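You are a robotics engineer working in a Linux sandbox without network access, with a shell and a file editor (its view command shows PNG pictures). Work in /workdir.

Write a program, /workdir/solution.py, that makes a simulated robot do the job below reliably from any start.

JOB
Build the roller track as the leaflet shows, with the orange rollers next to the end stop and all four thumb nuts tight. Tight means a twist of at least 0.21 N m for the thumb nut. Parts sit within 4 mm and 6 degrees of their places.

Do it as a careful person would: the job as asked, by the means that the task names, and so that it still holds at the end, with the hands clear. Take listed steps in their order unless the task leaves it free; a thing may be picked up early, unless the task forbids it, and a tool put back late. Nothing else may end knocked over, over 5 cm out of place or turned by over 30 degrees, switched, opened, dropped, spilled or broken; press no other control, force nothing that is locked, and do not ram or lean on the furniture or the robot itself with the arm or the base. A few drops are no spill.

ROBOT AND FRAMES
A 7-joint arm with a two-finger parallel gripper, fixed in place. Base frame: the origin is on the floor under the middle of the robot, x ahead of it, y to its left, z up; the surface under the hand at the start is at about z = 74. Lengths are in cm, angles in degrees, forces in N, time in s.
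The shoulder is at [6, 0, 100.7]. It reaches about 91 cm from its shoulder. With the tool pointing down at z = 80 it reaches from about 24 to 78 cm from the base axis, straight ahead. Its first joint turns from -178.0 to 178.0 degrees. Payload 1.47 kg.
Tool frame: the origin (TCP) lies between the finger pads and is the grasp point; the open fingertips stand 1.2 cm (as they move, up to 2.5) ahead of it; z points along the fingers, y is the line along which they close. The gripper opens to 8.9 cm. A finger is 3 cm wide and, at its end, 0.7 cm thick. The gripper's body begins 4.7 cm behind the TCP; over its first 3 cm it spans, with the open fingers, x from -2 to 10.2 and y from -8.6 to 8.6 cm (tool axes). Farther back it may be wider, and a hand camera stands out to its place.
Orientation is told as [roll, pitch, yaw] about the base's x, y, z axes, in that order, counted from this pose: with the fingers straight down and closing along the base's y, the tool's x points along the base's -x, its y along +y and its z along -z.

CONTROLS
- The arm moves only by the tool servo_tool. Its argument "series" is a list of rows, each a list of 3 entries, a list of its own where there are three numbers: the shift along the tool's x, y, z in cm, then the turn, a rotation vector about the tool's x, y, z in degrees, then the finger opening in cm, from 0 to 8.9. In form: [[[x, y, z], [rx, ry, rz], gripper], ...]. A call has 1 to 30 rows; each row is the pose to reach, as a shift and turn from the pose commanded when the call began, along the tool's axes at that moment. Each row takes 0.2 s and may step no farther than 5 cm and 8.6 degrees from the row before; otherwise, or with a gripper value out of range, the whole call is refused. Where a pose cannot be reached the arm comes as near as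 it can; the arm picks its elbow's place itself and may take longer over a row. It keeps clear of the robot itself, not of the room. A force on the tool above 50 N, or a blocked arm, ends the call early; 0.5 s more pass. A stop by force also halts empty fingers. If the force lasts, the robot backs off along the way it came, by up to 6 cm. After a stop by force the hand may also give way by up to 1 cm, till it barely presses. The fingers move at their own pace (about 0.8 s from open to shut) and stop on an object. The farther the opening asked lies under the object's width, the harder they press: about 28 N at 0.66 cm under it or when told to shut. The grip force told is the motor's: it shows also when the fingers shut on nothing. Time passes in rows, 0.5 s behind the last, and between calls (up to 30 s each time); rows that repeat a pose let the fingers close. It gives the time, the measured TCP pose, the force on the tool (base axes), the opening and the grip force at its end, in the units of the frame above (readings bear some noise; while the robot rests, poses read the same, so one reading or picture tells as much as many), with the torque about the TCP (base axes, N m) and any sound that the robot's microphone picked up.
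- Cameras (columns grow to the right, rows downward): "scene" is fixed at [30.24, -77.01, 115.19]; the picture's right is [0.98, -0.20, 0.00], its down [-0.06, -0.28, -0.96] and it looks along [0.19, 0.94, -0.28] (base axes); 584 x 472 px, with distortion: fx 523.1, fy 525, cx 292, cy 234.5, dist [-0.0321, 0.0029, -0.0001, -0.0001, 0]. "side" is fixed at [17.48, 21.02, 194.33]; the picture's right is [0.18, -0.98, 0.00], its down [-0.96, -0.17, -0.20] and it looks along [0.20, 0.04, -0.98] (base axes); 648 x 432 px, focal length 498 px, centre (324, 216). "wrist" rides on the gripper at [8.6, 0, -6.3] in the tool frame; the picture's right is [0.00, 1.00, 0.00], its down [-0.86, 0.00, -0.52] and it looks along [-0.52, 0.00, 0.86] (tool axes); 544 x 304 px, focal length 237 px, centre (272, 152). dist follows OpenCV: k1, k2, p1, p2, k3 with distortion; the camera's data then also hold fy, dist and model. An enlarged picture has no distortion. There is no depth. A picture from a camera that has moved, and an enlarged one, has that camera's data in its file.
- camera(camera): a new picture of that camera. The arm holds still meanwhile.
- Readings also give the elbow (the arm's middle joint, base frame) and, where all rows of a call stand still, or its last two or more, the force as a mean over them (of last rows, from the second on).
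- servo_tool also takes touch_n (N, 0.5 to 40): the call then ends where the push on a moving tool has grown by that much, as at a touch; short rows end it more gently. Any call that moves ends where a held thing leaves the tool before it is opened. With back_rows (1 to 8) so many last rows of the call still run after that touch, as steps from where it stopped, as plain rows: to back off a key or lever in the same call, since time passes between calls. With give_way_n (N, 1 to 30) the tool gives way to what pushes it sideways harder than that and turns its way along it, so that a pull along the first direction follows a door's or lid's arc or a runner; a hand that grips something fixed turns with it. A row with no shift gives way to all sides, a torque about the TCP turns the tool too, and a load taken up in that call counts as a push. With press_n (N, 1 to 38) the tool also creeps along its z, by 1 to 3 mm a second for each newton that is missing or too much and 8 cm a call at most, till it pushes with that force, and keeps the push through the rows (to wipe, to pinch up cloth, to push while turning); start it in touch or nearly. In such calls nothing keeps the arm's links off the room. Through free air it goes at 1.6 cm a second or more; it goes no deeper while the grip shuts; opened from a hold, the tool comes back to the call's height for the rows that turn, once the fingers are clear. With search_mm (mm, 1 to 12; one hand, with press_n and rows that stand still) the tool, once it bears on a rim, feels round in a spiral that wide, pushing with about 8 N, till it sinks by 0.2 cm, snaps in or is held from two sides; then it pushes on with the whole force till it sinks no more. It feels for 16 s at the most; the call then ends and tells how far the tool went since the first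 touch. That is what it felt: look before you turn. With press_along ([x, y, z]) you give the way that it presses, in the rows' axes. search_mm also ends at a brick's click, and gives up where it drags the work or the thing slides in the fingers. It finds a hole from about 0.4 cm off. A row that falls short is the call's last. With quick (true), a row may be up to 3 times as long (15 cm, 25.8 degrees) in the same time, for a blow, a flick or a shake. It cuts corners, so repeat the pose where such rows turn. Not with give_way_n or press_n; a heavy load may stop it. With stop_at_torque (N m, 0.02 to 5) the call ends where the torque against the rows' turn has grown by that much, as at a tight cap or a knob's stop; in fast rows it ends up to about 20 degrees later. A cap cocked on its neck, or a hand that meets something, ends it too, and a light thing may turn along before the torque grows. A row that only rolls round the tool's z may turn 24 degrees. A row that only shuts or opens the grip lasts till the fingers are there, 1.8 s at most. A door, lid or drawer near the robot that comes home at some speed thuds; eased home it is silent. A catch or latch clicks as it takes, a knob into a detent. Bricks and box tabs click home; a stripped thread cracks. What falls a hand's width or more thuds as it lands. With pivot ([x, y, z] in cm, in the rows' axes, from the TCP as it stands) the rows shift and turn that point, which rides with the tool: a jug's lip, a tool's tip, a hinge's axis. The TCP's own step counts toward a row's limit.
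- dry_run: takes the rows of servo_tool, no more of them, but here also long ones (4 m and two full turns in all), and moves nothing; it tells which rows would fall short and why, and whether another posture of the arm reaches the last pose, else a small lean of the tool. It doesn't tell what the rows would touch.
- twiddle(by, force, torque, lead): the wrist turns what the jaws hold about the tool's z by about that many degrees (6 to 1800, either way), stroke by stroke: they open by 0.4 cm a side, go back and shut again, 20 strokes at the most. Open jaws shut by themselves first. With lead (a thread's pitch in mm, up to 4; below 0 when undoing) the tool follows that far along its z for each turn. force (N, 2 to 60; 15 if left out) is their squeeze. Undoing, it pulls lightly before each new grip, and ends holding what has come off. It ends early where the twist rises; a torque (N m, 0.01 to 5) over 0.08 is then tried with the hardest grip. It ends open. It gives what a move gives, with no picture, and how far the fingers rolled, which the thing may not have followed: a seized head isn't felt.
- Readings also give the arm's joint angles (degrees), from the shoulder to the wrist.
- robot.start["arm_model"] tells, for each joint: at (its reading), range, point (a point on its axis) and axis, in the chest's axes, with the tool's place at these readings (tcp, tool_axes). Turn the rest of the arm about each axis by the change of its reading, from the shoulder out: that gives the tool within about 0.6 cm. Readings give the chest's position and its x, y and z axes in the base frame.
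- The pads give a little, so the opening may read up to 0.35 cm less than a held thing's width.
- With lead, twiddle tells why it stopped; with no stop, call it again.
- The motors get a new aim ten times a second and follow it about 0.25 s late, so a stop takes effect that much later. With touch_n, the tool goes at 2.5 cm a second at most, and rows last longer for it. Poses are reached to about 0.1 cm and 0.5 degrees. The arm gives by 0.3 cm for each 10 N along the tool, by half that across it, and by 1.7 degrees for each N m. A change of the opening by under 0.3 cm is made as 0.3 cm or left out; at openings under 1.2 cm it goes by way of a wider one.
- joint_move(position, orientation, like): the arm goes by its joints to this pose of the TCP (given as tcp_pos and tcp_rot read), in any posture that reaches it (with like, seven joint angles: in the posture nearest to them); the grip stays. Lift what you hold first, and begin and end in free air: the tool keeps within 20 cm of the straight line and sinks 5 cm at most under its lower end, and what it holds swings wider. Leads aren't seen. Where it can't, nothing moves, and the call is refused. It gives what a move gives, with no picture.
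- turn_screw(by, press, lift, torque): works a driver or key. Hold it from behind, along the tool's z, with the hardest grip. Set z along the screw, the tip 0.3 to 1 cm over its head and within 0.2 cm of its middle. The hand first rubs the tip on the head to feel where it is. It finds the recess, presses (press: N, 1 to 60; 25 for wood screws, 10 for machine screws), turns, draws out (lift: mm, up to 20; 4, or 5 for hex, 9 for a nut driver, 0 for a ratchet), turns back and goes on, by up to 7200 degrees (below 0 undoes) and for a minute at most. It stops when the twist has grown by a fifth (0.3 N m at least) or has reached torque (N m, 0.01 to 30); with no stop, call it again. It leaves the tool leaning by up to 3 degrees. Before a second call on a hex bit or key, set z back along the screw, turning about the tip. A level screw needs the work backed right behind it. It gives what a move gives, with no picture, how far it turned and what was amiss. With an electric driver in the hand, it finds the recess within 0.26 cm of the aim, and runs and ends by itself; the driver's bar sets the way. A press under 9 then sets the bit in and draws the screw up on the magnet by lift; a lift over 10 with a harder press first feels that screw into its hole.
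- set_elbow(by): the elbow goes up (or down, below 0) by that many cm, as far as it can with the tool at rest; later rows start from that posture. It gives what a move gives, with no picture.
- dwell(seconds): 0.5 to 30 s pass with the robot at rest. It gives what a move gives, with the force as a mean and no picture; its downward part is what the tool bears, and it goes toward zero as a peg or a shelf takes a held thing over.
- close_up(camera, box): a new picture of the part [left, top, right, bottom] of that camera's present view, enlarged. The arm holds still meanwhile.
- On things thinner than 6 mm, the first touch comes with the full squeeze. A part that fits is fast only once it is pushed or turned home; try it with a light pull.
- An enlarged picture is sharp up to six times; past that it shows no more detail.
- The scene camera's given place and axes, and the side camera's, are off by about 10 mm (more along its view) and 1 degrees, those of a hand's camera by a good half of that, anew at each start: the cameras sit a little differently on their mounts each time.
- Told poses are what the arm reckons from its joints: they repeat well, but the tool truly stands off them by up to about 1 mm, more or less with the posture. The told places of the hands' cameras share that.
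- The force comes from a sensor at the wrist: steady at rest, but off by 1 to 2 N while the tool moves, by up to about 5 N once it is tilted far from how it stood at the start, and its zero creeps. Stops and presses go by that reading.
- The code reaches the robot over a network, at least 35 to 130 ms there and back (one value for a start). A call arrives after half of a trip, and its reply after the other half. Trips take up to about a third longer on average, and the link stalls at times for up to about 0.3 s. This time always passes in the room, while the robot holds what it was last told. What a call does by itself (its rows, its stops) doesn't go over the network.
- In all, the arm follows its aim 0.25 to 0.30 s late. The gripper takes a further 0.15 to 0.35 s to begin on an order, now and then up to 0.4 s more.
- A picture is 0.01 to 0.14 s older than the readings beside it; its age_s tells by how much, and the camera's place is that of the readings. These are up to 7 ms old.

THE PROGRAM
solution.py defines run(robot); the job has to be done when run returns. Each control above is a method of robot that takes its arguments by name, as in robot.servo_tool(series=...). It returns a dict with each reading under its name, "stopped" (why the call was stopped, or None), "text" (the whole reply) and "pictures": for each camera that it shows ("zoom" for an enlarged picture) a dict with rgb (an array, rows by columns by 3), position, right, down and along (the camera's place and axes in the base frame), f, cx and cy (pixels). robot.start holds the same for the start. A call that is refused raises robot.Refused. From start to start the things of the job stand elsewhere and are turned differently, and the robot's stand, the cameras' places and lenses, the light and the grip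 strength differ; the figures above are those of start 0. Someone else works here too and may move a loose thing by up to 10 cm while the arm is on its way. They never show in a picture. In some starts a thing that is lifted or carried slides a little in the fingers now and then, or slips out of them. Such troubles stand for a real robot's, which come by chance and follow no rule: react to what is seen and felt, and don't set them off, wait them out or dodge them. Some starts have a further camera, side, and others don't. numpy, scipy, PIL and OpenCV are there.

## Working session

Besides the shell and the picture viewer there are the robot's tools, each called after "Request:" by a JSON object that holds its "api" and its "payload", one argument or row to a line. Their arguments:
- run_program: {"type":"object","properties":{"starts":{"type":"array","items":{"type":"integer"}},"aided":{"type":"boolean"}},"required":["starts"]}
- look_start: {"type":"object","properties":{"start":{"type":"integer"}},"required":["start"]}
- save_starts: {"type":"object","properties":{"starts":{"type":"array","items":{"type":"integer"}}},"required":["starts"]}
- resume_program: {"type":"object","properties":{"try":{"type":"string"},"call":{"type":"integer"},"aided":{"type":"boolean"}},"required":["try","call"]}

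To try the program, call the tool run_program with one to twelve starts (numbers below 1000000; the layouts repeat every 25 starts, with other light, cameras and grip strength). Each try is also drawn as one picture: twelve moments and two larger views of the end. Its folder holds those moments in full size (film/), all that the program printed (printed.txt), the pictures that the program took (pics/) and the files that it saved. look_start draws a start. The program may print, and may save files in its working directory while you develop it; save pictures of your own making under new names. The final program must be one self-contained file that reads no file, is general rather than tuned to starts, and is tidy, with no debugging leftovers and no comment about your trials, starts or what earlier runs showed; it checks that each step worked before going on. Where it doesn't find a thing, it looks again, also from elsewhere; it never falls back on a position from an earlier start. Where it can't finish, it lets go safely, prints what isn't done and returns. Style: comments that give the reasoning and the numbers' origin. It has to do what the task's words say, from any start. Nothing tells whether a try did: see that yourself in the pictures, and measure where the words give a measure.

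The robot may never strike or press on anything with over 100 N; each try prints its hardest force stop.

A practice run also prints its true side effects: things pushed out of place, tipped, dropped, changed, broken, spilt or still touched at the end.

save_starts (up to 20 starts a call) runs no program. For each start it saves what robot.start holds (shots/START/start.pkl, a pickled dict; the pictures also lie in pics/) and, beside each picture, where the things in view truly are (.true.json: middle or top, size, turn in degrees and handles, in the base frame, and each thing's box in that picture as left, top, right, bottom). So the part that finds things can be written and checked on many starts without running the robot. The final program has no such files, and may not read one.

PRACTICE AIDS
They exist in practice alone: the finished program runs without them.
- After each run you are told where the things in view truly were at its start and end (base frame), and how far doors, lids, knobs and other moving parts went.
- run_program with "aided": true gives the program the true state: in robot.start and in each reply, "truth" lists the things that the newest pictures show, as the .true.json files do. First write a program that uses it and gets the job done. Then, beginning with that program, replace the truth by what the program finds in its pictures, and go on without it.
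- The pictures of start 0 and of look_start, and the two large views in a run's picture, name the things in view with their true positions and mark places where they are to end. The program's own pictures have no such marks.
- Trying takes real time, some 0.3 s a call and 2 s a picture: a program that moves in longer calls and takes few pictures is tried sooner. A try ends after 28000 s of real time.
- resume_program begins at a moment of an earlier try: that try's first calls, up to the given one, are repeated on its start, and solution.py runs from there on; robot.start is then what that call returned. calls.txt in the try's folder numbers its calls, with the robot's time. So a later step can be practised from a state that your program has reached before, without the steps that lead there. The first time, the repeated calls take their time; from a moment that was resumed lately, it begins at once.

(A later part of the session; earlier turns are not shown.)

```bash
cd /workdir; cat src/g_job.py src/z_main.py
```

```text
# ---------------------------------------------------------------- the job

THREAD_PITCH = 0.125  # M8
NUT_START = 0.7  # a nut slips on to this height over its seat; there its thread takes
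TIGHT = 0.21  # as asked
SURELY_TIGHT = TIGHT + 0.08  # a margin for the sensor's noise (0.02) and its creeping zero (0.04)
PULL_TO = 0.36  # well over that, and about all that the pads' friction can pass on to a nut


class Job:
    def __init__(self, robot):
        self.arm = Arm(robot)
        self.bench = Bench(self.arm)
        self.planner = Planner(self.arm, self.bench)
        self.held = None  # the grasp in force
        self.outlooks = itertools.cycle((0, 5, -5))  # each new survey looks from a little further along
        self.troubles = (Trouble, robot.Refused)

    # -------- getting about

    def load(self):
        return self.held.part.boxes(self.arm.pose @ self.held.hold) if self.held else []

    def aloft(self, pose):
        """The way from a pose to where the hand and its load clear the studs and the leaflet."""
        points = skin(finger_boxes(2) + HAND + (self.held.part.boxes(self.held.hold) if self.held else []), 99)
        clear = self.bench.plate[2, 3] + STUD_HEIGHT + (0.7 if self.held else 2.3)  # a load is carried low
        rise = max(0, clear - apply(pose, points)[:, 2].min())
        way = [pose] + [self.arm.within(shifted(pose, Z * lift)) for lift in (min(rise, 4), rise)]
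        way.append(shifted(way[-1], -self.bench.site[:3, 1] * max(0, self.bench.local(way[-1][:3, 3])[1] - 2)))
        return way

    def skirt(self, pose):
        """The pose, pushed away from the far rail's middle until the load is 4 beside the plate."""
        plate = self.bench.plate
        x, y, _ = (inv(plate) @ pose @ self.held.hold)[:3, 3]
        out = np.array([x, min(y - STUD_Y, -4), 0])  # always to the front: behind is the leaflet
        share = max(abs(out[:2]) / (PLATE.half[:2] + [4, STUD_Y + 4]))
        return self.arm.within(shifted(pose, plate[:3, :3] @ out * max(0, 1 / share - 1)))

    def travel(self, goal):
        self.arm.raise_elbow()
        up, down = self.aloft(self.arm.aim)[1:], self.aloft(goal)[::-1]
        if self.held and self.held.part.name in RINGS:  # small enough to be lost between the rollers
            down[:1] = map(self.skirt, self.arm.between(up[-1], down[0], 4.5))
        self.arm.move(*up, *down, step=2.5 if self.held else 3.5)

    def park(self):
        self.travel(self.arm.facing(self.bench.site[:3, 3], 50))

    def look(self, target, distance, across=None):
        """Pictures from above.  The fingers hide the picture's lower middle, so a long thing is best
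        seen lying across it.  For a small one the hand swings until the track is out of the way."""
        arm = self.arm
        arm.raise_elbow()
        if arm.twist > 70:
            self.park()
            arm.unwind(arm.aim)
        track = [piece for part in self.bench.parts if part.fitted for piece in part.boxes()]
        for swing in (0, 80, -80) if across is None else [(bearing(across) - arm.outward(target)) % 180 - 90]:
            pose = arm.facing(target, distance, swing)
            if not hidden(target + np.array([X, -X, Y, -Y]), apply(pose, arm.tool_to_camera[:3, 3]), track).any():
                break
        self.travel(pose)
        return arm.overview(2)

    def survey(self):
        """Looks over the whole bench; the near row is there because the fingers hide the front."""
        views, site = [], self.bench.site @ frame(next(self.outlooks) * X)
        self.arm.opening = 0.8
        for x, y in ((36, 4), (0, 4), (-36, 4), (-32, -17), (0, -19), (32, -17)):
            views += self.look(apply(site, [x, y, 0]), 44, site[:3, 0])
        self.bench.locate_leaflet(views)
        for name, place in self.bench.last_seen.items():
            if self.bench.missing(name) and name not in RINGS:
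                with suppress(Trouble):  # the views from above may still show it
                    self.seek_fallen(name, np.r_[place[:2], self.bench.level + 3.5])  # midway up the track
        self.bench.recognise(views)

    def seek_fallen(self, name, place):
        arm, views, reach = self.arm, [], 10 + SHAPES[name].half[0]
        arm.opening = 8.9  # wide open, the fingers leave the picture's middle free
        for swing, pitch in ((0, 31), (70, 5), (-70, 5)):
            self.travel(arm.facing(place, 15 + reach, swing, pitch))
            views.append(arm.close_up([(frame(place), np.array([reach, reach, 0]))]))
        self.bench.recognise_fallen(name, place, views)

    def follow_track(self):
        """The plate lies loose on the bench, so its place is made sure of before the hand goes
        down to it.  A near view is good to 0.2; a move is measured from above.  Tells the move."""
        arm, bench, before = self.arm, self.bench, self.bench.plate
        if bench.see_track(arm.overview(), self.load())[1] > 0.25:
            views = self.look(before[:3, 3], 40, before[:3, 0])
            pose, moved = bench.see_track(views, self.load(), anywhere=True)
            if moved == np.inf:
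                raise Trouble('the track is not where it was')
            if moved > 0.2:
                bench.move_track(pose)
        return bench.plate @ inv(before)

    # -------- taking a part

    def find(self, seat):
        """The next loose part for a seat, sought afresh from close by, and the views of it.  One that
        lies askew is in the way, so it comes first; a toppled one needs room, so it comes last.  The
        leaning hand needs room on the robot's side, while a ring should have a short way to its stud."""
        bench, name = self.bench, seat.name
        near = seat.pose[:3, 3] if name in RINGS else self.arm.shoulder
        for _ in range(3):
            if not bench.loose(name):
                break
            known = min(bench.loose(name), key=lambda part: (not part.askew, not part.upright, norm(part.place - near)))
            self.arm.opening = GRIPS[name][0] + 1.2
            views = self.look(known.place, 22 + 0.8 * known.shape.half[0], None if name in RINGS else known.pose[:3, 0])
            if known.vague or not known.askew:
                bench.forget(known)
            bench.recognise(views)
            for part in bench.loose(name):
                if norm(part.place - known.place) < 1.5:
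                    return part, views
            if bench.missing():
                break
        raise Trouble(f'the {name} is not where it was')

    def take_aim(self, grasp, views):
        """Measures a part once more, from just before the grip."""
        bench, part = self.bench, grasp.part
        view = self.arm.close_up(part.boxes())
        pose, quality = bench.measure(part, [view])
        if quality < 0.45 or gap(pose, part.pose)[0] > 0.4:
            raise Trouble(f'the {part.name} is no longer where it was')
        likeness = inv(part.pose) @ grasp.start
        part.pose = bench.measure(part, [view] + views)[0]
        grasp.start = part.pose @ likeness

    def pick(self, grasp, views):
        arm, part = self.arm, grasp.part
        arm.opening = grasp.opening
        self.travel(grasp.start @ inv(grasp.hold) @ frame(-4 * Z))
        if not part.vague:
            self.take_aim(grasp, views)
        tool = grasp.taken = grasp.start @ inv(grasp.hold)
        arm.move(tool @ frame(-3.5 * Z))
        arm.move(tool, step=0.4, touch_n=5)
        arm.grip(0)
        grasp.width = grasp.width or max(arm.width, 1.1)  # no ring is thinner than a nut's head
        self.held, part.askew = grasp, False
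        self.confirm_grip()
        # The camera judges changes of the hold better than the hold itself, unless that is far off.
        seen, quality = self.sight_in_hand()
        along = (inv(grasp.hold) @ seen)[0, 3]
        if abs(along) > 0.25 and quality > 0.7:
            grasp.hold = grasp.hold @ frame(along * X)
        if gap(seen, grasp.hold)[0] < 0.35 and quality > 0.45:
            grasp.bias, grasp.quality = inv(seen) @ grasp.hold, quality

    def gripping(self, width):
        return width - 0.45 < self.arm.width < width + 0.35  # the pads give by up to 0.35

    def confirm_grip(self):
        if not self.gripping(self.held.width):
            raise Trouble(f'the {self.held.part.name} is not in the fingers')

    def sight_in_hand(self):
        """The part's pose in the fingers.  It may slide and turn in the pads' plane, most readily
        downwards.  Left out is what the camera can't tell: a plain part's place along its length
        with no end in sight, and a roller's tilt."""
        arm, grasp, name = self.arm, self.held, self.held.part.name
        view, shape = arm.close_up(self.load()), SHAPES[name]
        pose = view.tool @ grasp.hold @ inv(grasp.bias)
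        axes, tilts = pose[:3, :3], name not in ROLLERS
        along = name != 'bar' if tilts else view.shows(apply(pose, [[7.6, 0, 1.2]]))[0]
        leeway, best = ((0.3 if tilts else 0.1) * along, 0.1, 0.3, 0.5 * tilts, 2 * tilts, 0.5), (pose, -1)
        for k, spans in enumerate(([0] * 6, (0, 0, 1.2, 0, 0, 0), (1.5 * along, 0, 1.2, 0, 8 * tilts, 0))):
            if k < 2 or best[1] < 0.75 * grasp.quality:
                fit = refine(shape, search(shape, pose, [view], spans, axes), [view], leeway, axes)
                best = fit if fit[1] > best[1] + 0.08 else best
        return inv(view.tool) @ best[0], best[1]

    def inspect(self):
        """Brings the hold up to date, in case the part has slid."""
        self.confirm_grip()
        grasp = self.held
        seen, quality = self.sight_in_hand()
        if quality < 0.5 * grasp.quality:
            raise Trouble(f'the {grasp.part.name} has shifted in the fingers')
        distance, angle = gap(seen @ grasp.bias, grasp.hold)
        if distance > 0.08 or angle > 1.5:  # less is the noise of measuring
            grasp.hold = seen @ grasp.bias

    # -------- putting it in

    def tool_over(self, height):
        grasp = self.held
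        name = grasp.part.name if grasp.seat in self.bench.seats else None  # only studs let it rock
        return self.planner.tool_for(name, shifted(grasp.end, Z * height), grasp.hold)

    def height(self):
        """How far the held part is over its seat."""
        return (self.arm.pose @ self.held.hold - self.held.end)[2, 3]

    def hover(self, seat):
        self.travel(self.tool_over(seat.rise + 0.7)[0])
        self.held.end = self.follow_track() @ self.held.end
        if gap(self.arm.aim, self.tool_over(seat.rise + 0.7)[0])[0] > 1:
            self.travel(self.tool_over(seat.rise + 0.7)[0])
        self.inspect()
        self.arm.move(self.tool_over(seat.rise + 0.5)[0])

    def descend(self, lowest, aside=0.0):
        """Down the planned line, until the part touches something."""
        heights = [*np.arange(self.height() - 0.1, lowest, -0.2), lowest, lowest]
        self.arm.follow([shifted(self.tool_over(height)[0], aside) for height in heights], touch_n=5)
        self.confirm_grip()

    def lower(self, seat, lowest):
        """Down to a height over the seat; where the part catches, the hand feels its way on."""
        arm, aside = self.arm, np.zeros(3)
        while True:
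            before = self.height()
            self.descend(lowest - 0.4, aside)
            caught = self.height()
            if caught > lowest + 0.2:
                arm.feel(7)
            if seat.name not in ROLLERS:  # a roller that tips as one end catches would seem to have slid
                self.inspect()
            if self.height() > max(lowest + 0.45, caught - 0.3):
                arm.feel(9, search_mm=4)
            elif self.height() < lowest + 0.45:
                return
            aside = (arm.pose - self.tool_over(self.height())[0])[:3, 3] * [1, 1, 0]
            if self.height() > before - 0.2 or norm(aside) > 0.7:  # more than slips and errors explain
                raise Trouble(f'the {seat.name} does not go in')

    def hook(self, seat, tilt):
        """A tipped part goes onto the studs' threads until it wedges.  Tipping the hand further
        rocks it upright between the fingertips, and friction keeps it so as the hand comes back."""
        grasp, hold, shank = self.held, self.held.hold, seat.rise - THREAD_LENGTH
        self.lower(seat, seat.rise - min(THREAD_PLAY / np.radians(tilt), THREAD_LENGTH) - 0.1)
        for _ in range(2):
            pose = shifted(grasp.end, Z * self.height())
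            engaged = min(seat.rise - self.height(), 2 * grasp.part.shape.half[2])
            further = tilt + np.degrees(THREAD_PLAY / engaged) + 1.5  # 1.5 of it springs back
            for way in ((further, THREAD_PLAY), (tilt, 0)):
                tool = self.planner.rocked(seat.name, pose, hold, *way)
                self.arm.follow(self.arm.path([tool], 0.4) + [tool] * 2)
            grasp.hold = inv(tool) @ pose
            self.descend(shank - 1.0)
            if self.height() < shank - 0.6:
                break

    def insert(self, seat):
        self.hover(seat)
        tilt = self.tool_over(seat.rise - 1)[1]
        if tilt > FREE_TILT + 1:
            self.hook(seat, tilt)
        self.lower(seat, NUT_START * (seat.name == 'nut'))
        self.enter(seat, self.held.part)
        self.release()

    def enter(self, seat, part):
        """Notes that the part is in the seat."""
        seat.part, part.fitted = part, True
        part.pose = shifted(seat.pose, Z * NUT_START * (seat.name == 'nut'))

    def release(self):
        grasp, self.held = self.held, None
        self.arm.let_go(min(grasp.width + 0.6, grasp.opening))

    def set_down(self, tool):
        """Lays the held part down by touch, with the hand at about this pose.  A roller that
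        can't be lifted is drawn there."""
        arm, grasp = self.arm, self.held
        if grasp.seat.rise == 0:
            arm.follow(arm.path([tool], 0.3) + [tool] * 2, touch_n=8)
        else:
            self.travel(shifted(tool, 2.5 * Z))
            arm.follow([shifted(tool, Z * height) for height in np.arange(2.3, -0.7, -0.2)], touch_n=4)
        grasp.part.pose = arm.pose @ grasp.hold
        self.release()

    def check(self, seat):
        """Measures a fitted part, from afar too if the nearest view leaves doubt.  One that has
        caught on something stands at least 1.2 too high."""
        part = seat.part
        for distance in (0, 22 + 0.8 * part.shape.half[0], 35):
            views = self.look(part.place, distance, part.pose[:3, 0]) if distance else [self.arm.close_up(part.boxes())]
            screens, axes, along = self.bench.obstacles(part)[1:], part.pose[:3, :3], part.name not in LONG
            pose = search(part.shape, part.pose, views, (0.3 * along, 0.3, 0, 0, 0, 0), axes, screens, 0.1)
            pose, quality = refine(part.shape, pose, views, (0.3 * along, 0.3, 0.5, 0, 0, 0.5), axes, screens)
            error = (inv(part.pose) @ pose)[:3, 3]
            if quality > 0.5 and norm(error[:2]) < 0.4 and abs(error[2]) < 0.6:
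                return pose
        self.bench.forget(part)
        seat.part = None
        raise Trouble(f'the {seat.name} is not in its place')

    def make_room(self, part, views):
        """A grasp that takes the nearest loose neighbour of a part away, or None."""
        for other in self.bench.neighbours(part):
            other.pose = self.bench.measure(other, views)[0]
            grasp = self.planner.errand(other)
            if grasp is not None:
                return grasp
        return None

    def drag(self, parts):
        """Where parts lie too close for the fingers to get between them, draws one aside under
        the fingertips, which hold on it better than it does on the bench."""
        arm = self.arm
        for part in parts:
            tool, way = self.planner.drag(part) or (None, None)
            if tool is not None:
                arm.opening = 0
                self.travel(shifted(tool, Z))
                arm.follow([shifted(tool, Z * height) for height in np.arange(0.8, -1.5, -0.2)], touch_n=4)
                arm.feel(12)
                arm.feel(12, way)
                part.pose = shifted(part.pose, way)
                return arm.move(arm.within(shifted(arm.aim, 3 * Z)), step=1.5)
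        raise Trouble(f'the {parts[0].name} cannot be gripped as its place needs')

    def fit(self, seat):
        """Fits a part.  One that can't be gripped as its seat needs is first laid better or given room."""
        for _ in range(6):  # a nut on its head may need two moves and two quarter turns
            part, views = self.find(seat)
            grasp = self.planner.grasp(part, seat) if part.upright else None
            grasp = grasp or self.planner.errand(part) or self.make_room(part, views)
            if grasp is None:
                self.drag([part, *self.bench.neighbours(part)])
                continue
            self.pick(grasp, views)
            if grasp.seat is seat:
                self.insert(seat)
                return self.check(seat)
            self.set_down(grasp.end @ inv(grasp.hold))
        raise Trouble(f'the {seat.name} still does not lie as its place needs')

    # -------- the nuts

    def take_hold(self, tools, height):
        """Swings the open hand through these poses and grips the nut.  Gives the force and
        the moment before the grip, which are the sensor's zero in this posture."""
        arm = self.arm
        arm.move(*[shifted(tool, Z * height) for tool in tools])
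        zero = arm.force, arm.moment
        arm.grip(0)
        if not self.gripping(GRIPS['nut'][0]):
            raise Trouble('the fingers missed the nut')
        return zero

    def approach(self, seat):
        """Brings the open hand over a nut on its stud.  Gives the stroke and the nut's height."""
        self.arm.opening = NUT_OPENING
        self.travel(shifted(self.planner.stroke(seat)[0], Z) @ frame(-3 * Z))
        self.follow_track()
        height = (self.check(seat) - seat.pose)[2, 3]
        stroke = self.planner.stroke(seat)
        over = shifted(stroke[0], Z) @ frame(-3 * Z)
        if gap(self.arm.aim, over)[0] > 1:  # it took a second look from elsewhere
            self.travel(over)
        return stroke, max(height, 0)

    def run_down(self, seat):
        """Turns the nut down stroke by stroke until it meets the bar."""
        arm = self.arm
        stroke, height = self.approach(seat)
        sweep, back = 4 * (len(stroke) - 1), stroke[:1]
        for _ in range(int((height / THREAD_PITCH + 2) * 360 / sweep)):  # two turns to spare
            self.take_hold(back, height)
            heights = np.maximum(height - THREAD_PITCH / 90 * np.arange(len(stroke)), 0)
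            stopped = arm.follow([shifted(tool, Z * up) for tool, up in zip(stroke, heights)][2::2], stop_at_torque=0.2)
            arm.grip(NUT_OPENING)
            reached = int(np.argmin([gap(arm.pose, tool)[1] for tool in stroke]))
            height, back = heights[reached], stroke[reached:0:-6] + stroke[:1]
            seat.part.pose = shifted(seat.pose, Z * height)
            if stopped and height < 0.15:
                return arm.let_go(NUT_OPENING)
        raise Trouble('the nut does not come down onto the bar')

    def pull_tight(self, seat, least):
        """Turns the nut on in small steps until it bears the twist at rest.  (Moving, it shows
        more than it keeps.)  The pads hold best on its flats, which come by every 45 degrees."""
        arm = self.arm
        stroke, height = self.approach(seat)
        if height > 0.15:
            raise Trouble('the nut stands off the bar')
        force, moment = self.take_hold(stroke[:1], 0)
        seat.twist = 0
        for tool in stroke[1:]:
            arm.follow([tool] * 4)
            lever = (arm.pose - seat.pose)[:3, 3] / 100  # from the stud to the TCP, in m
            seat.twist = max(seat.twist, (arm.moment - moment + np.cross(lever, arm.force - force))[2])
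            if seat.twist > PULL_TO:
                break
        arm.let_go(NUT_OPENING)
        if seat.twist < least:
            raise Trouble(f'the nut bears only {seat.twist:.2f} N m')

    # -------- the whole

    def at_seat(self, margin):
        """Whether the held part is in its seat on the track, or at most this far from clear of it."""
        grasp = self.held
        return (grasp.seat in self.bench.seats
                and gap(self.arm.pose @ grasp.hold, grasp.end)[0] < grasp.seat.rise + margin)

    def withdraw(self):
        """Draws the held part out of its seat.  Tells whether it came."""
        while self.at_seat(1) and self.height() < self.held.seat.rise:
            before = self.height()
            self.arm.follow([self.tool_over(before + 0.3 * k)[0] for k in range(1, 9)], give_way_n=4)
            self.arm.aim = self.arm.pose
            if self.height() < before + 0.5:
                return False
        return self.gripping(self.held.width)

    def empty_hand(self):
        """Lays a held part back.  One that stays behind at its seat may be in all the same."""
        arm, grasp = self.arm, self.held
        if grasp is not None and self.gripping(grasp.width) and self.withdraw():
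            return self.set_down(grasp.taken)
        left_at_seat, self.held = grasp is not None and self.at_seat(2), None
        if left_at_seat:
            self.enter(grasp.seat, grasp.part)
        elif grasp is not None:
            grasp.part.pose = arm.pose @ grasp.hold
            self.bench.forget(grasp.part)
        arm.let_go(max(arm.opening, arm.width + 0.6))
        if left_at_seat:
            with suppress(Trouble):
                self.check(grasp.seat)

    def complete(self, seat):
        if seat.part is None:
            self.fit(seat)
        if seat.name == 'nut':
            self.run_down(seat)
            self.pull_tight(seat, TIGHT)

    def persist(self, step, *arguments):
        """Tries a step up to six times.  From the third time on, the whole bench is looked over
        afresh and the hand is set differently."""
        self.planner.shunned = []
        for attempt in range(6):
            try:
                if attempt:
                    self.empty_hand()
                    if self.bench.leaflet is not None and (self.bench.missing() or attempt > 1):
                        self.survey()
                return step(*arguments)
            except self.troubles as trouble:
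                print(f'Trouble: {trouble}')
                grasp = self.held
                if attempt:
                    self.planner.shunned += [grasp.taken, grasp.end @ inv(grasp.hold)] if grasp else [self.arm.aim]
        raise Trouble('six tries at one step have failed')

    def build(self):
        self.persist(self.bench.locate_plate)
        self.persist(self.survey)
        for seat in self.bench.seats:
            self.persist(self.complete, seat)
        for seat in self.bench.seats[-4:]:  # a bar settles as its second nut is done up
            self.persist(self.pull_tight, seat, SURELY_TIGHT)
        self.persist(self.park)

    def abandon(self):
        """Leaves the hand empty and clear of the work, as far as the arm can still do that."""
        with suppress(*self.troubles):
            self.empty_hand()
        with suppress(*self.troubles):
            if self.held is not None:  # it can't be laid back: down onto whatever is under it
                arm = self.arm
                arm.follow(arm.path([shifted(arm.aim, Z * (self.bench.level - arm.aim[2, 3]))], 0.3), touch_n=4)
                self.release()
            if self.bench.site is not None:
                self.park()

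    def undone(self):
        seats = self.bench.seats or leaflet_steps(np.eye(4))
        return [f'fit {seat.name}' if seat.part is None else 'tighten nut' for seat in seats
                if seat.part is None or (seat.name == 'nut' and seat.twist < SURELY_TIGHT)]

    def run(self):
        try:
            self.build()
        except Trouble as trouble:
            print(f'Stopped: {trouble}')
            self.abandon()
        if self.undone():
            print('Not done: ' + ', '.join(self.undone()))
        else:
            twists = ', '.join(f'{seat.twist:.2f}' for seat in self.bench.seats[-4:])
            print(f'The track is built; its nuts bear {twists} N m.')


def run(robot):
    Job(robot).run()
```

```bash
cd /workdir; cat src/e_bench.py; cat tmp/x8.py tmp/x8.cfg; cat tmp/rep.py
```

```text
# ---------------------------------------------------------------- knowing the bench

# For each part: length, width and bore of the patch of colour that it shows from above.
PATCHES = {'rail': (33, 2.0, 0), 'bar': (33, 2.2, 0), 'end stop': (12, 1.6, 0),
           'steel roller': (14.5, 2.7, 0), 'orange roller': (14.5, 2.7, 0),
           'sleeve': (2.0, 2.0, 0.3), 'nut': (3.0, 3.0, 0.3)}
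# A part that slips from the fingers may topple: by what turn, and the patch that it then shows.
TOPPLED = {'rail': [(180 * X, (33, 2.0, 0)), (90 * X, (33, 3.4, 0)), (-90 * X, (33, 3.4, 0))],
           'bar': [(90 * X, (33, 1.6, 0))],
           'end stop': [(90 * X, (12, 6.2, 0)), (90 * Y, (6.2, 1.6, 0))],
           'sleeve': [(90 * Y, (3.0, 2.0, 0))],
           'nut': [(180 * Y, (3.0, 3.0, 0.8)), (90 * Y, (1.2, 2.9, 0)), (-90 * Y, (1.2, 2.9, 0))]}
BENCH_TOP = box(-60, 60, -27.5, 30, -4, -PLATE_THICKNESS)  # around the plate, as far as parts may lie
LEAFLET_BOX = frame(axes=LEAN) @ frame((0, 8.5, 16)), np.array([22.5, 10, 16])  # with its prop and a margin
PLATE_BOXES = [box(-17, 17, -10, 10, -PLATE_THICKNESS, 0),
               *[box(x - 0.4, x + 0.4, y - 0.4, y + 0.4, 0, STUD_HEIGHT) for x, y in STUDS],
               *[box(13.5, 16.5, 4.0 * side, 6.7 * side, 0, 2.6) for side in (-1, 1)]]  # the stop's brackets
TRAY = box(-6.7, 6.7, -2.7, 2.7, -ROLLER_RADIUS - TRAY_THICKNESS, -ROLLER_RADIUS)  # under each roller


class Bench:
    """Where the plate and the parts are."""

    def __init__(self, arm):
        self.arm = arm
        self.level = 74.0  # as told; the calibration measures it
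        self.plate = None
        self.site = None  # the plate's first pose: the bench is counted from there
        self.leaflet = None
        self.seats = []
        self.parts = []
        self.grooves = []  # the places of the rollers' tray
        self.last_seen = {}  # for each kind of part, where one went missing

    def local(self, points):
        return apply(inv(self.site), points)

    def loose(self, name):
        return [part for part in self.parts if part.name == name and not part.fitted]

    def missing(self, *names):
        """How many parts (of these kinds) are not accounted for."""
        return sum(COUNTS[name] - sum(part.name == name for part in self.parts) for name in names or COUNTS)

    def forget(self, part):
        self.parts.remove(part)
        self.last_seen.setdefault(part.name, part.place)

    def obstacles(self, without=None):
        tray = [piece for groove in self.grooves for piece in placed(groove, [TRAY])]
        return (placed(self.site, [BENCH_TOP]) + placed(self.leaflet, [LEAFLET_BOX]) + placed(self.plate, PLATE_BOXES)
                + tray + [piece for part in self.parts if part is not without for piece in part.boxes()])

    def neighbours(self, part):
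        """The loose parts that leave less than a finger's width (3) beside a part, the nearest first."""
        room = {other: clearances(skin(part.boxes()), other.boxes(), 3.0).min()
                for other in self.parts if other is not part and not other.fitted}
        return sorted((other for other in room if room[other] < 3), key=room.get)

    def free_places(self, part):
        """Where a part can be laid down with room around it, those in easiest reach first."""
        if part.name in ROLLERS:  # anywhere but in the tray it would roll off
            poses, room = self.grooves, 0.5
            things = [piece for other in self.parts for piece in other.boxes()]
        else:
            poses = [self.site @ frame((x, y, -PLATE_THICKNESS), rot(Z * turn)) @ part.posture
                     for x in range(-42, 43, 2) for y in range(-23, 5, 3)
                     for turn in range(0, 180 if part.upright else 360, 90)]
            corners = skin(part.boxes(np.eye(4)), 99)
            poses = [pose for pose in poses if self.local(apply(pose, corners))[:, 1].min() > -25]  # 2.5 from the edge
            things, room = self.obstacles()[1:], 3.2 if part.name in RINGS else 2.5
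            if part.name in ('rail', 'end stop') and not part.upright:  # where it lies may be all the room there is
                things, room = self.obstacles(part)[1:], 0.7
        poses = sorted(poses, key=lambda pose: abs(norm((pose[:3, 3] - self.arm.shoulder)[:2]) - 50))
        return [pose for pose in poses if clearances(skin(part.boxes(pose), 1.5), things, room).min() >= room]

    def locate_plate(self):
        arm = self.arm
        arm.opening = 0.8  # nearly shut, the fingers hide least
        arm.move(shifted(arm.aim, Z * max(2, self.level + 42 - arm.aim[2, 3])))
        for k, heading in enumerate((10, -30, 50, -70, 90, 30, -10, -50, 70)):
            target = np.r_[(arm.shoulder + 52 * rot(Z * heading)[:, 0])[:2], self.level]
            (arm.move if k else arm.unwind)(arm.facing(target, 52))
            plate = find_plate(arm.overview(), self.level)
            if plate is not None:
                return self.calibrate(frame([*plate[:2, 3], self.level + PLATE_THICKNESS],
                                            rot(Z * bearing(plate[:3, 0]))))
        raise Trouble('the base plate is not to be seen')

    def calibrate(self, plate):
        """The plate is seen from eight sides; only the true mount makes all views agree."""
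        arm, views, sightings = self.arm, [], []
        for along, distance, swing, pitch in ((-14, 36, 0, 25), (4, 34, 100, 28), (-4, 27, 70, 0),
                                              (-10, 26, 0, 0), (10, 26, 0, 0), (4, 27, -70, 0),
                                              (-4, 34, -100, 28), (14, 36, 0, 25)):
            arm.move(arm.facing(apply(plate, along * X), distance, swing, pitch))
            pair = [arm.close_up(placed(plate, [box(0, x, -11, 11, 0, 3)])) for x in (-18, 18)]
            seen, quality = match_plate(pair, plate)
            if quality > 0.45:
                views += pair
                sightings.append((pair[0].told, inv(pair[0].pose) @ seen))
        if len(sightings) < 5:
            raise Trouble('the base plate was not seen well enough')
        self.plate, arm.mount, miss = calibrate(views, *reconcile(sightings, plate))
        self.level = self.plate[2, 3] - PLATE_THICKNESS
        if miss > 0.06:  # a pixel in these views
            raise Trouble('the views of the base plate disagree')
        self.site, self.seats = self.plate, leaflet_steps(self.plate)

    def locate_leaflet(self, views):
        pose, axes = self.site @ frame((0, 19, -PLATE_THICKNESS)), self.site[:3, :3]
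        pose = search(LEAFLET, pose, views, (14, 8, 0, 0, 0, 16), axes, step=0.4)
        pose = search(LEAFLET, pose, views, (0.6, 0.6, 0, 0, 0, 1), axes, step=0.15)
        pose, quality = refine(LEAFLET, pose, views, (1, 1, 0, 0, 0, 1))
        if quality < 0.35:  # more than the wood's grain gives by chance
            raise Trouble('the leaflet is not to be seen')
        self.leaflet = pose

    def see_track(self, views, screens=(), anywhere=False):
        """The plate's pose, measured with all that is fitted to it, and how far that puts the
        studs from where they were (inf if the views don't show the track)."""
        track, pose = Shape(PLATE.half, (0, 0, 0)), self.plate
        track.include(PLATE, np.eye(4))
        for part in self.parts:
            if part.fitted:
                track.include(part.shape, inv(self.plate) @ part.pose)
        if anywhere:
            pose = search(track, pose, views, (12, 12, 0, 0, 0, 30), screens=screens, step=0.6)
        pose = search(track, pose, views, (0.75, 0.75, 0, 0, 0, 1.5), screens=screens, step=0.15)
        pose, quality = refine(track, pose, views, (1, 1, 0, 0, 0, 1), screens=screens)
        moved = norm(apply(pose - self.plate, [(x, y, 0) for x, y in STUDS]), axis=1).max()
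        return pose, moved if quality > 0.4 else np.inf

    def move_track(self, pose):
        for thing in self.seats + [part for part in self.parts if part.fitted]:
            thing.pose = pose @ inv(self.plate) @ thing.pose
        self.plate = pose

    def recognise(self, views):
        """Brings the loose parts up to date: those in sight are checked, missing ones sought."""
        for part in [part for part in self.parts if not part.fitted]:
            if self.in_sight(part, views, self.obstacles(part)) and self.measure(part, views)[1] < part.shape.enough:
                self.forget(part)
        corners = apply(self.site, skin([BENCH_TOP], 999))
        plan = Map(views, corners.min(0), corners.max(0))
        for name in filter(self.missing, SHAPES):
            found = [(colour + self.examine(part, views), part) for colour, part in self.candidates(name, plan)]
            for merit, part in sorted(found, key=lambda entry: -entry[0]):
                if merit > 1.05 and self.missing(name) and self.vacant(part):  # colour and edges must both agree
                    self.parts.append(part)
            if name in RINGS:
                self.recognise_leaning(name, plan)
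        for part in self.loose('steel roller') + self.loose('orange roller'):
            if (len(self.grooves) < len(SLOTS) and abs(self.local(part.place)[2] - ROLLER_RADIUS) < 0.4
                    and all(gap(part.pose, groove)[0] > 2 for groove in self.grooves)):
                self.grooves.append(part.pose)
        self.last_seen = {name: place for name, place in self.last_seen.items() if self.missing(name)}

    def recognise_leaning(self, name, plan):
        """A ring that leans on something has none of the usual outlines, so a spot of its colour
        has to do.  (Not on the plate, which is as grey.)"""
        for place, _, colour in plan.peaks(plan.of(name, self.level + 2), 2.6, 2.6, 0.01, COUNTS[name] + 6):
            if colour > 0.5 and self.missing(name) and not self.on_plate(place):
                middle = [*place, self.level + self.bases(name, place)[0] + SHAPES[name].half[0]]
                part = Part(name, frame(middle, rot(90 * Y)), askew=True)
                if self.vacant(part) and self.in_sight(part, plan.views, self.obstacles()):
                    self.parts.append(part)

    def on_plate(self, place):
        return (abs(apply(inv(self.plate), [*place, 0])[:2]) < PLATE.half[:2]).all()

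    def bases(self, name, place):
        """How high over the bench a loose part may rest there.  Rollers come in a tray."""
        if self.on_plate(place):  # a ring could only be taken from its open end; elsewhere dark gaps look like nuts
            return [] if name in RINGS and apply(inv(self.plate), [*place, 0])[0] > SLOTS[0] else [PLATE_THICKNESS]
        if name in RINGS:
            over = [abs(apply(inv(groove), [*place, 0])[:2]) < TRAY[1][:2] for groove in self.grooves]
            return [TRAY_THICKNESS * any(map(all, over))]
        if name not in ROLLERS:
            return [0]
        in_tray = len(self.grooves) < len(SLOTS) or any(norm(place - groove[:2, 3]) < 2 for groove in self.grooves)
        return [TRAY_THICKNESS] if in_tray else [0, TRAY_THICKNESS]

    def candidates(self, name, plan):
        """The patches that have a part's colour and size: how well (0 to 1), and the part there."""
        for turn, patch in [(0 * Y, PATCHES[name]), *TOPPLED.get(name, ())]:
            posture = Part(name, frame(axes=rot(turn))).posture
            # The outline lies on top, but on a cylinder that lies on its side it runs at mid-height.
            rolls = name in ROLLERS or (name in RINGS and turn[1] % 180)
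            outline = TRAY_THICKNESS * (name in ROLLERS) + posture[2, 3] * (1 if rolls else 2)
            for place, heading, colour in plan.peaks(plan.of(name, self.level + outline), *patch, COUNTS[name] + 6):
                for base in self.bases(name, place):
                    yield colour, Part(name, frame([*place, self.level + base], rot(Z * heading)) @ posture)

    def examine(self, part, views):
        """Fits a candidate's edges.  Tells the share that was found, or 0 if it can't be the part."""
        if not self.vacant(part):
            return 0
        spans = (0.6, 0.6, 0, 0, 0, 0 if part.round else 15) if part.name in RINGS else (1.5, 0.9, 0, 0, 0, 3)
        part.pose = search(part.shape, part.pose, views, spans, rot(Z * part.heading), step=0.15)
        part.pose, quality = self.measure(part, views)
        # From above, a rail on its teeth differs from an upright one only in showing no slots.
        if part.name == 'rail' and part.inverted:
            quality *= refine(teeth_shape(-Z), part.pose, views, (1, 0, 0, 0, 0, 0))[1] <= 0.25
        return quality * (quality > part.shape.enough and self.in_sight(part, views))

    def outlines(self, name, place, view):
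        """Level parts that look like something within 12 of a place, the best likeness first.  Steel
        is as grey as the plate, so rollers are sought everywhere instead of by their colour."""
        if name in ROLLERS:
            parts = [Part(name, frame(place, rot(Z * heading)) @ frame(across * Y))
                     for heading, across in itertools.product(range(0, 180, 10), range(-12, 13, 3))]
        else:
            parts = [part for _, part in self.candidates(name, Map([view], place - 35, place + 35))]
        likeness = {}
        for part in parts:
            axes = rot(Z * part.heading)
            pose = search(part.shape, part.pose, [view], (12, 1.5, 0, 0, 0, 5), axes, step=0.25)
            part.pose, likeness[part] = refine(part.shape, pose, [view], (1, 1, 1, 0, 3, 2), axes)
        return sorted(parts, key=lambda part: -likeness[part])

    def recognise_fallen(self, name, place, views):
        """Seeks a long part that has come down on other things near a place.  The first view,
        from above, shows where it may lie; the others add its height, slope and roll."""
        rolls, fits, screens = name not in ROLLERS, {}, self.obstacles()[1:]

        def fit(pose, spans):
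            part = Part(name, pose, askew=True)
            axes, sight = rot(Z * part.heading), unit(views[0].eye - part.place)
            pose = search(part.shape, pose, views, spans, np.c_[axes[:, :2], sight], step=0.25)
            part.pose, quality = refine(part.shape, pose, views, (1, 1, 1, 15 * rolls, 2, 2), axes, screens)
            fits[part] = quality * self.vacant(part)

        for part, roll in itertools.product(self.outlines(name, place, views[0])[:25], (-20, 0, 20) if rolls else (0,)):
            fit(turned(part.pose, roll * part.pose[:3, 0], part.place), (0.5, 0.25, 3.5, 0, 20, 2))
        for part in sorted(fits, key=fits.get)[-8:]:  # at the right height, its place and heading show better
            fit(part.pose, (0.75, 0.75, 0.75, 0, 4, 6))
        found = [part for part in fits if fits[part] > 0.55 and self.in_sight(part, views, self.obstacles())]
        if found and not self.plain_to_see(max(found, key=fits.get)):
            self.parts.append(max(found, key=fits.get))

    def plain_to_see(self, part):
        """Whether the usual search will find a part: it rests squarely (within 3 degrees and 0.4)
        on the bench, the tray or the plate, and is not as grey as what it lies on."""
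        height = part.place[2] - self.level - part.posture[2, 3]
        return (angle_between(part.pose[2, :3], part.posture[2, :3]) < 3
                and min(abs(height - base) for base in self.bases(part.name, part.place[:2])) < 0.4
                and not (part.name == 'steel roller' and self.on_plate(part.place[:2])))

    def in_sight(self, part, views, screens=()):
        """Whether both ends of a part show; else nothing tells where it lies along its length."""
        ends = apply(part.pose, part.shape.half * np.array([[1, 0, 1], [-1, 0, 1]]))
        return np.any([view.shows(ends, screens) for view in views], axis=0).all()

    def vacant(self, part):
        """Whether a part can lie there: on the bench, and not inside something known."""
        x, y, _ = self.local(part.place)
        things = self.obstacles(part)[1:]
        return abs(x) < 60 and -27.5 < y < 30 and clearances(part.place[None], things).min() > 0.5

    def measure(self, part, views):
        leeway = (1, 1, 0, 0, 0, 0 if part.round else 2)
        return refine(part.shape, part.pose, views, leeway, screens=self.obstacles(part)[1:])
def _skip(s, seat, *a): seat.twist = 0.3
Job.run_down = _skip; Job.pull_tight = _skip
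wrapm(Planner, 'fetch', lambda s, g, part: say('  FETCH', part.name, part.vague, s.bench.local(part.place), g and s.bench.local(g.end[:3, 3]), f'cpu{CPU[0]:.1f}'))
def run(robot):
    job = load(robot, open('/workdir/tmp/x8.cfg').read().strip())
    def go():
        for seat in job.bench.seats:
            if seat.part is None: job.persist(job.complete, seat); say('IN', seat.name)
    guarded(go); job.park()
/workdir/runs/068_start286/state_679.pkl
exec(open('/workdir/tmp/lib.py').read())
import re
class Replay:
    def __init__(s, run):
        s.dir = '/workdir/runs/' + run; s.i = int(run.split('start')[1])
        calls = [l.split() for l in open(s.dir + '/calls.txt') if l[0].isdigit()]
        ups = [int(c[0]) for c in calls if c[3] == 'close_up']
        pics = sorted(glob.glob(s.dir + '/pics/*_zoom.png'), key=lambda f: int(os.path.basename(f).split('_')[0]))
        ups = ups[len(ups) - len(pics):]
        s.pics = dict(zip(ups, pics)); s.log = open(s.dir + '/log.txt').read().split('\n')
        s.width = {int(m[1]): float(m[2]) for l in s.log if (m := re.match(r'  #(\d+) .* w([\d.]+) g', l))}
        s.states = [(s.log[k-1].split('[')[0][5:].strip(), int(l.split()[1])) for k, l in enumerate(s.log) if l.startswith('STATE')]
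        s.truth = {}
        for f in glob.glob(f'/workdir/shots/{s.i % 25}/pics/*.true.json'):
            T = json.load(open(f)); T = T if isinstance(T, list) else T['things']
            for t in T:
                if t['name'] in NAMES: s.truth[tuple(t['centre'])] = t
    def job(s, n):
        d = pickle.load(open(f'{s.dir}/state_{n}.pkl', 'rb'))
        class R: start = d['start']; Refused = KeyError
        job = Job(R()); job.arm.__dict__.update(d['arm']); b = job.bench
        b.plate, b.level, b.grooves = d['plate'], d['level'], d['grooves']
        for p in d['parts']:
            b.parts.append(Part(p['name'], p['pose'])); b.parts[-1].__dict__.update(p)
        b.site = d.get('site', b.plate); b.leaflet = d.get('leaflet', b.site @ frame((0, 19, -0.8))); job.seats = b.seats = leaflet_steps(b.plate); s.arm = job.arm
        for seat in b.seats:
            for p in b.parts:
                if p.fitted and p.name == seat.name and norm(p.place - seat.pose[:3,3]) < 1.2: seat.part = p
        return job
    def view(s, n):
        p = json.load(open(s.pics[n][:-3] + 'json')); p['rgb'] = cv2.imread(s.pics[n])[..., ::-1]
        return View(p, s.arm.mount, s.arm.tool_to_camera, s.width[max(k for k in s.width if k < n)])
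    def after(s, n, count): return [s.view(k) for k in sorted(s.pics) if k > n][:count] if 0 else [s.view(k) for k in [k for k in sorted(s.pics) if k > n][:count]]
    def true(s, name, place):
        T = [np.array(t['centre']) for t in s.truth.values() if NAMES[t['name']] == name]
        return min(T, key=lambda c: norm(c - place))
def draw(view, shape, pose, scale=1.5):
    im = cv2.resize(view.rgb.astype(np.uint8), None, fx=scale, fy=scale)
    for p in view.edges(shape, pose, [])[1]: cv2.circle(im, tuple(((p + 0.5) * scale).astype(int)), 1, (0, 255, 0), -1)
    return im
def show(ims, cols=2, out='/workdir/tmp/g.png'):
    ims = list(ims); h, w = ims[0].shape[:2]; ims = [cv2.resize(i, (w, h)) for i in ims]
    ims += [np.zeros_like(ims[0])] * (-len(ims) % cols)
    cv2.imwrite(out, np.vstack([np.hstack(ims[k:k+cols]) for k in range(0, len(ims), cols)])[..., ::-1])
def inhand(r):
    """(name, hold, [calls]) for each grasp of a run"""
    out=[]; last=0
    for l in r.log:
        if (m:=re.match(r'  #(\d+) ',l)): last=int(m[1])
        if (m:=re.match(r'PLAN (.*) at .* p(\S+) tip\[(.*?)\]',l)):
            name=m[1]; p=float(m[2]); tip=np.array(m[3].split(),float)
            h=min((w[1] for w in holds(name)), key=lambda h: abs(np.degrees(np.arcsin(inv(h)[2,0]))-p)+norm(apply(inv(h),[0,0,2.5])-tip))
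            out.append((name,h,[]))
        if l.startswith('INSPECT') and out:
            n=last+1
            if n in r.pics and n not in out[-1][2]: out[-1][2].append(n)
    return [o for o in out if o[2]]
```

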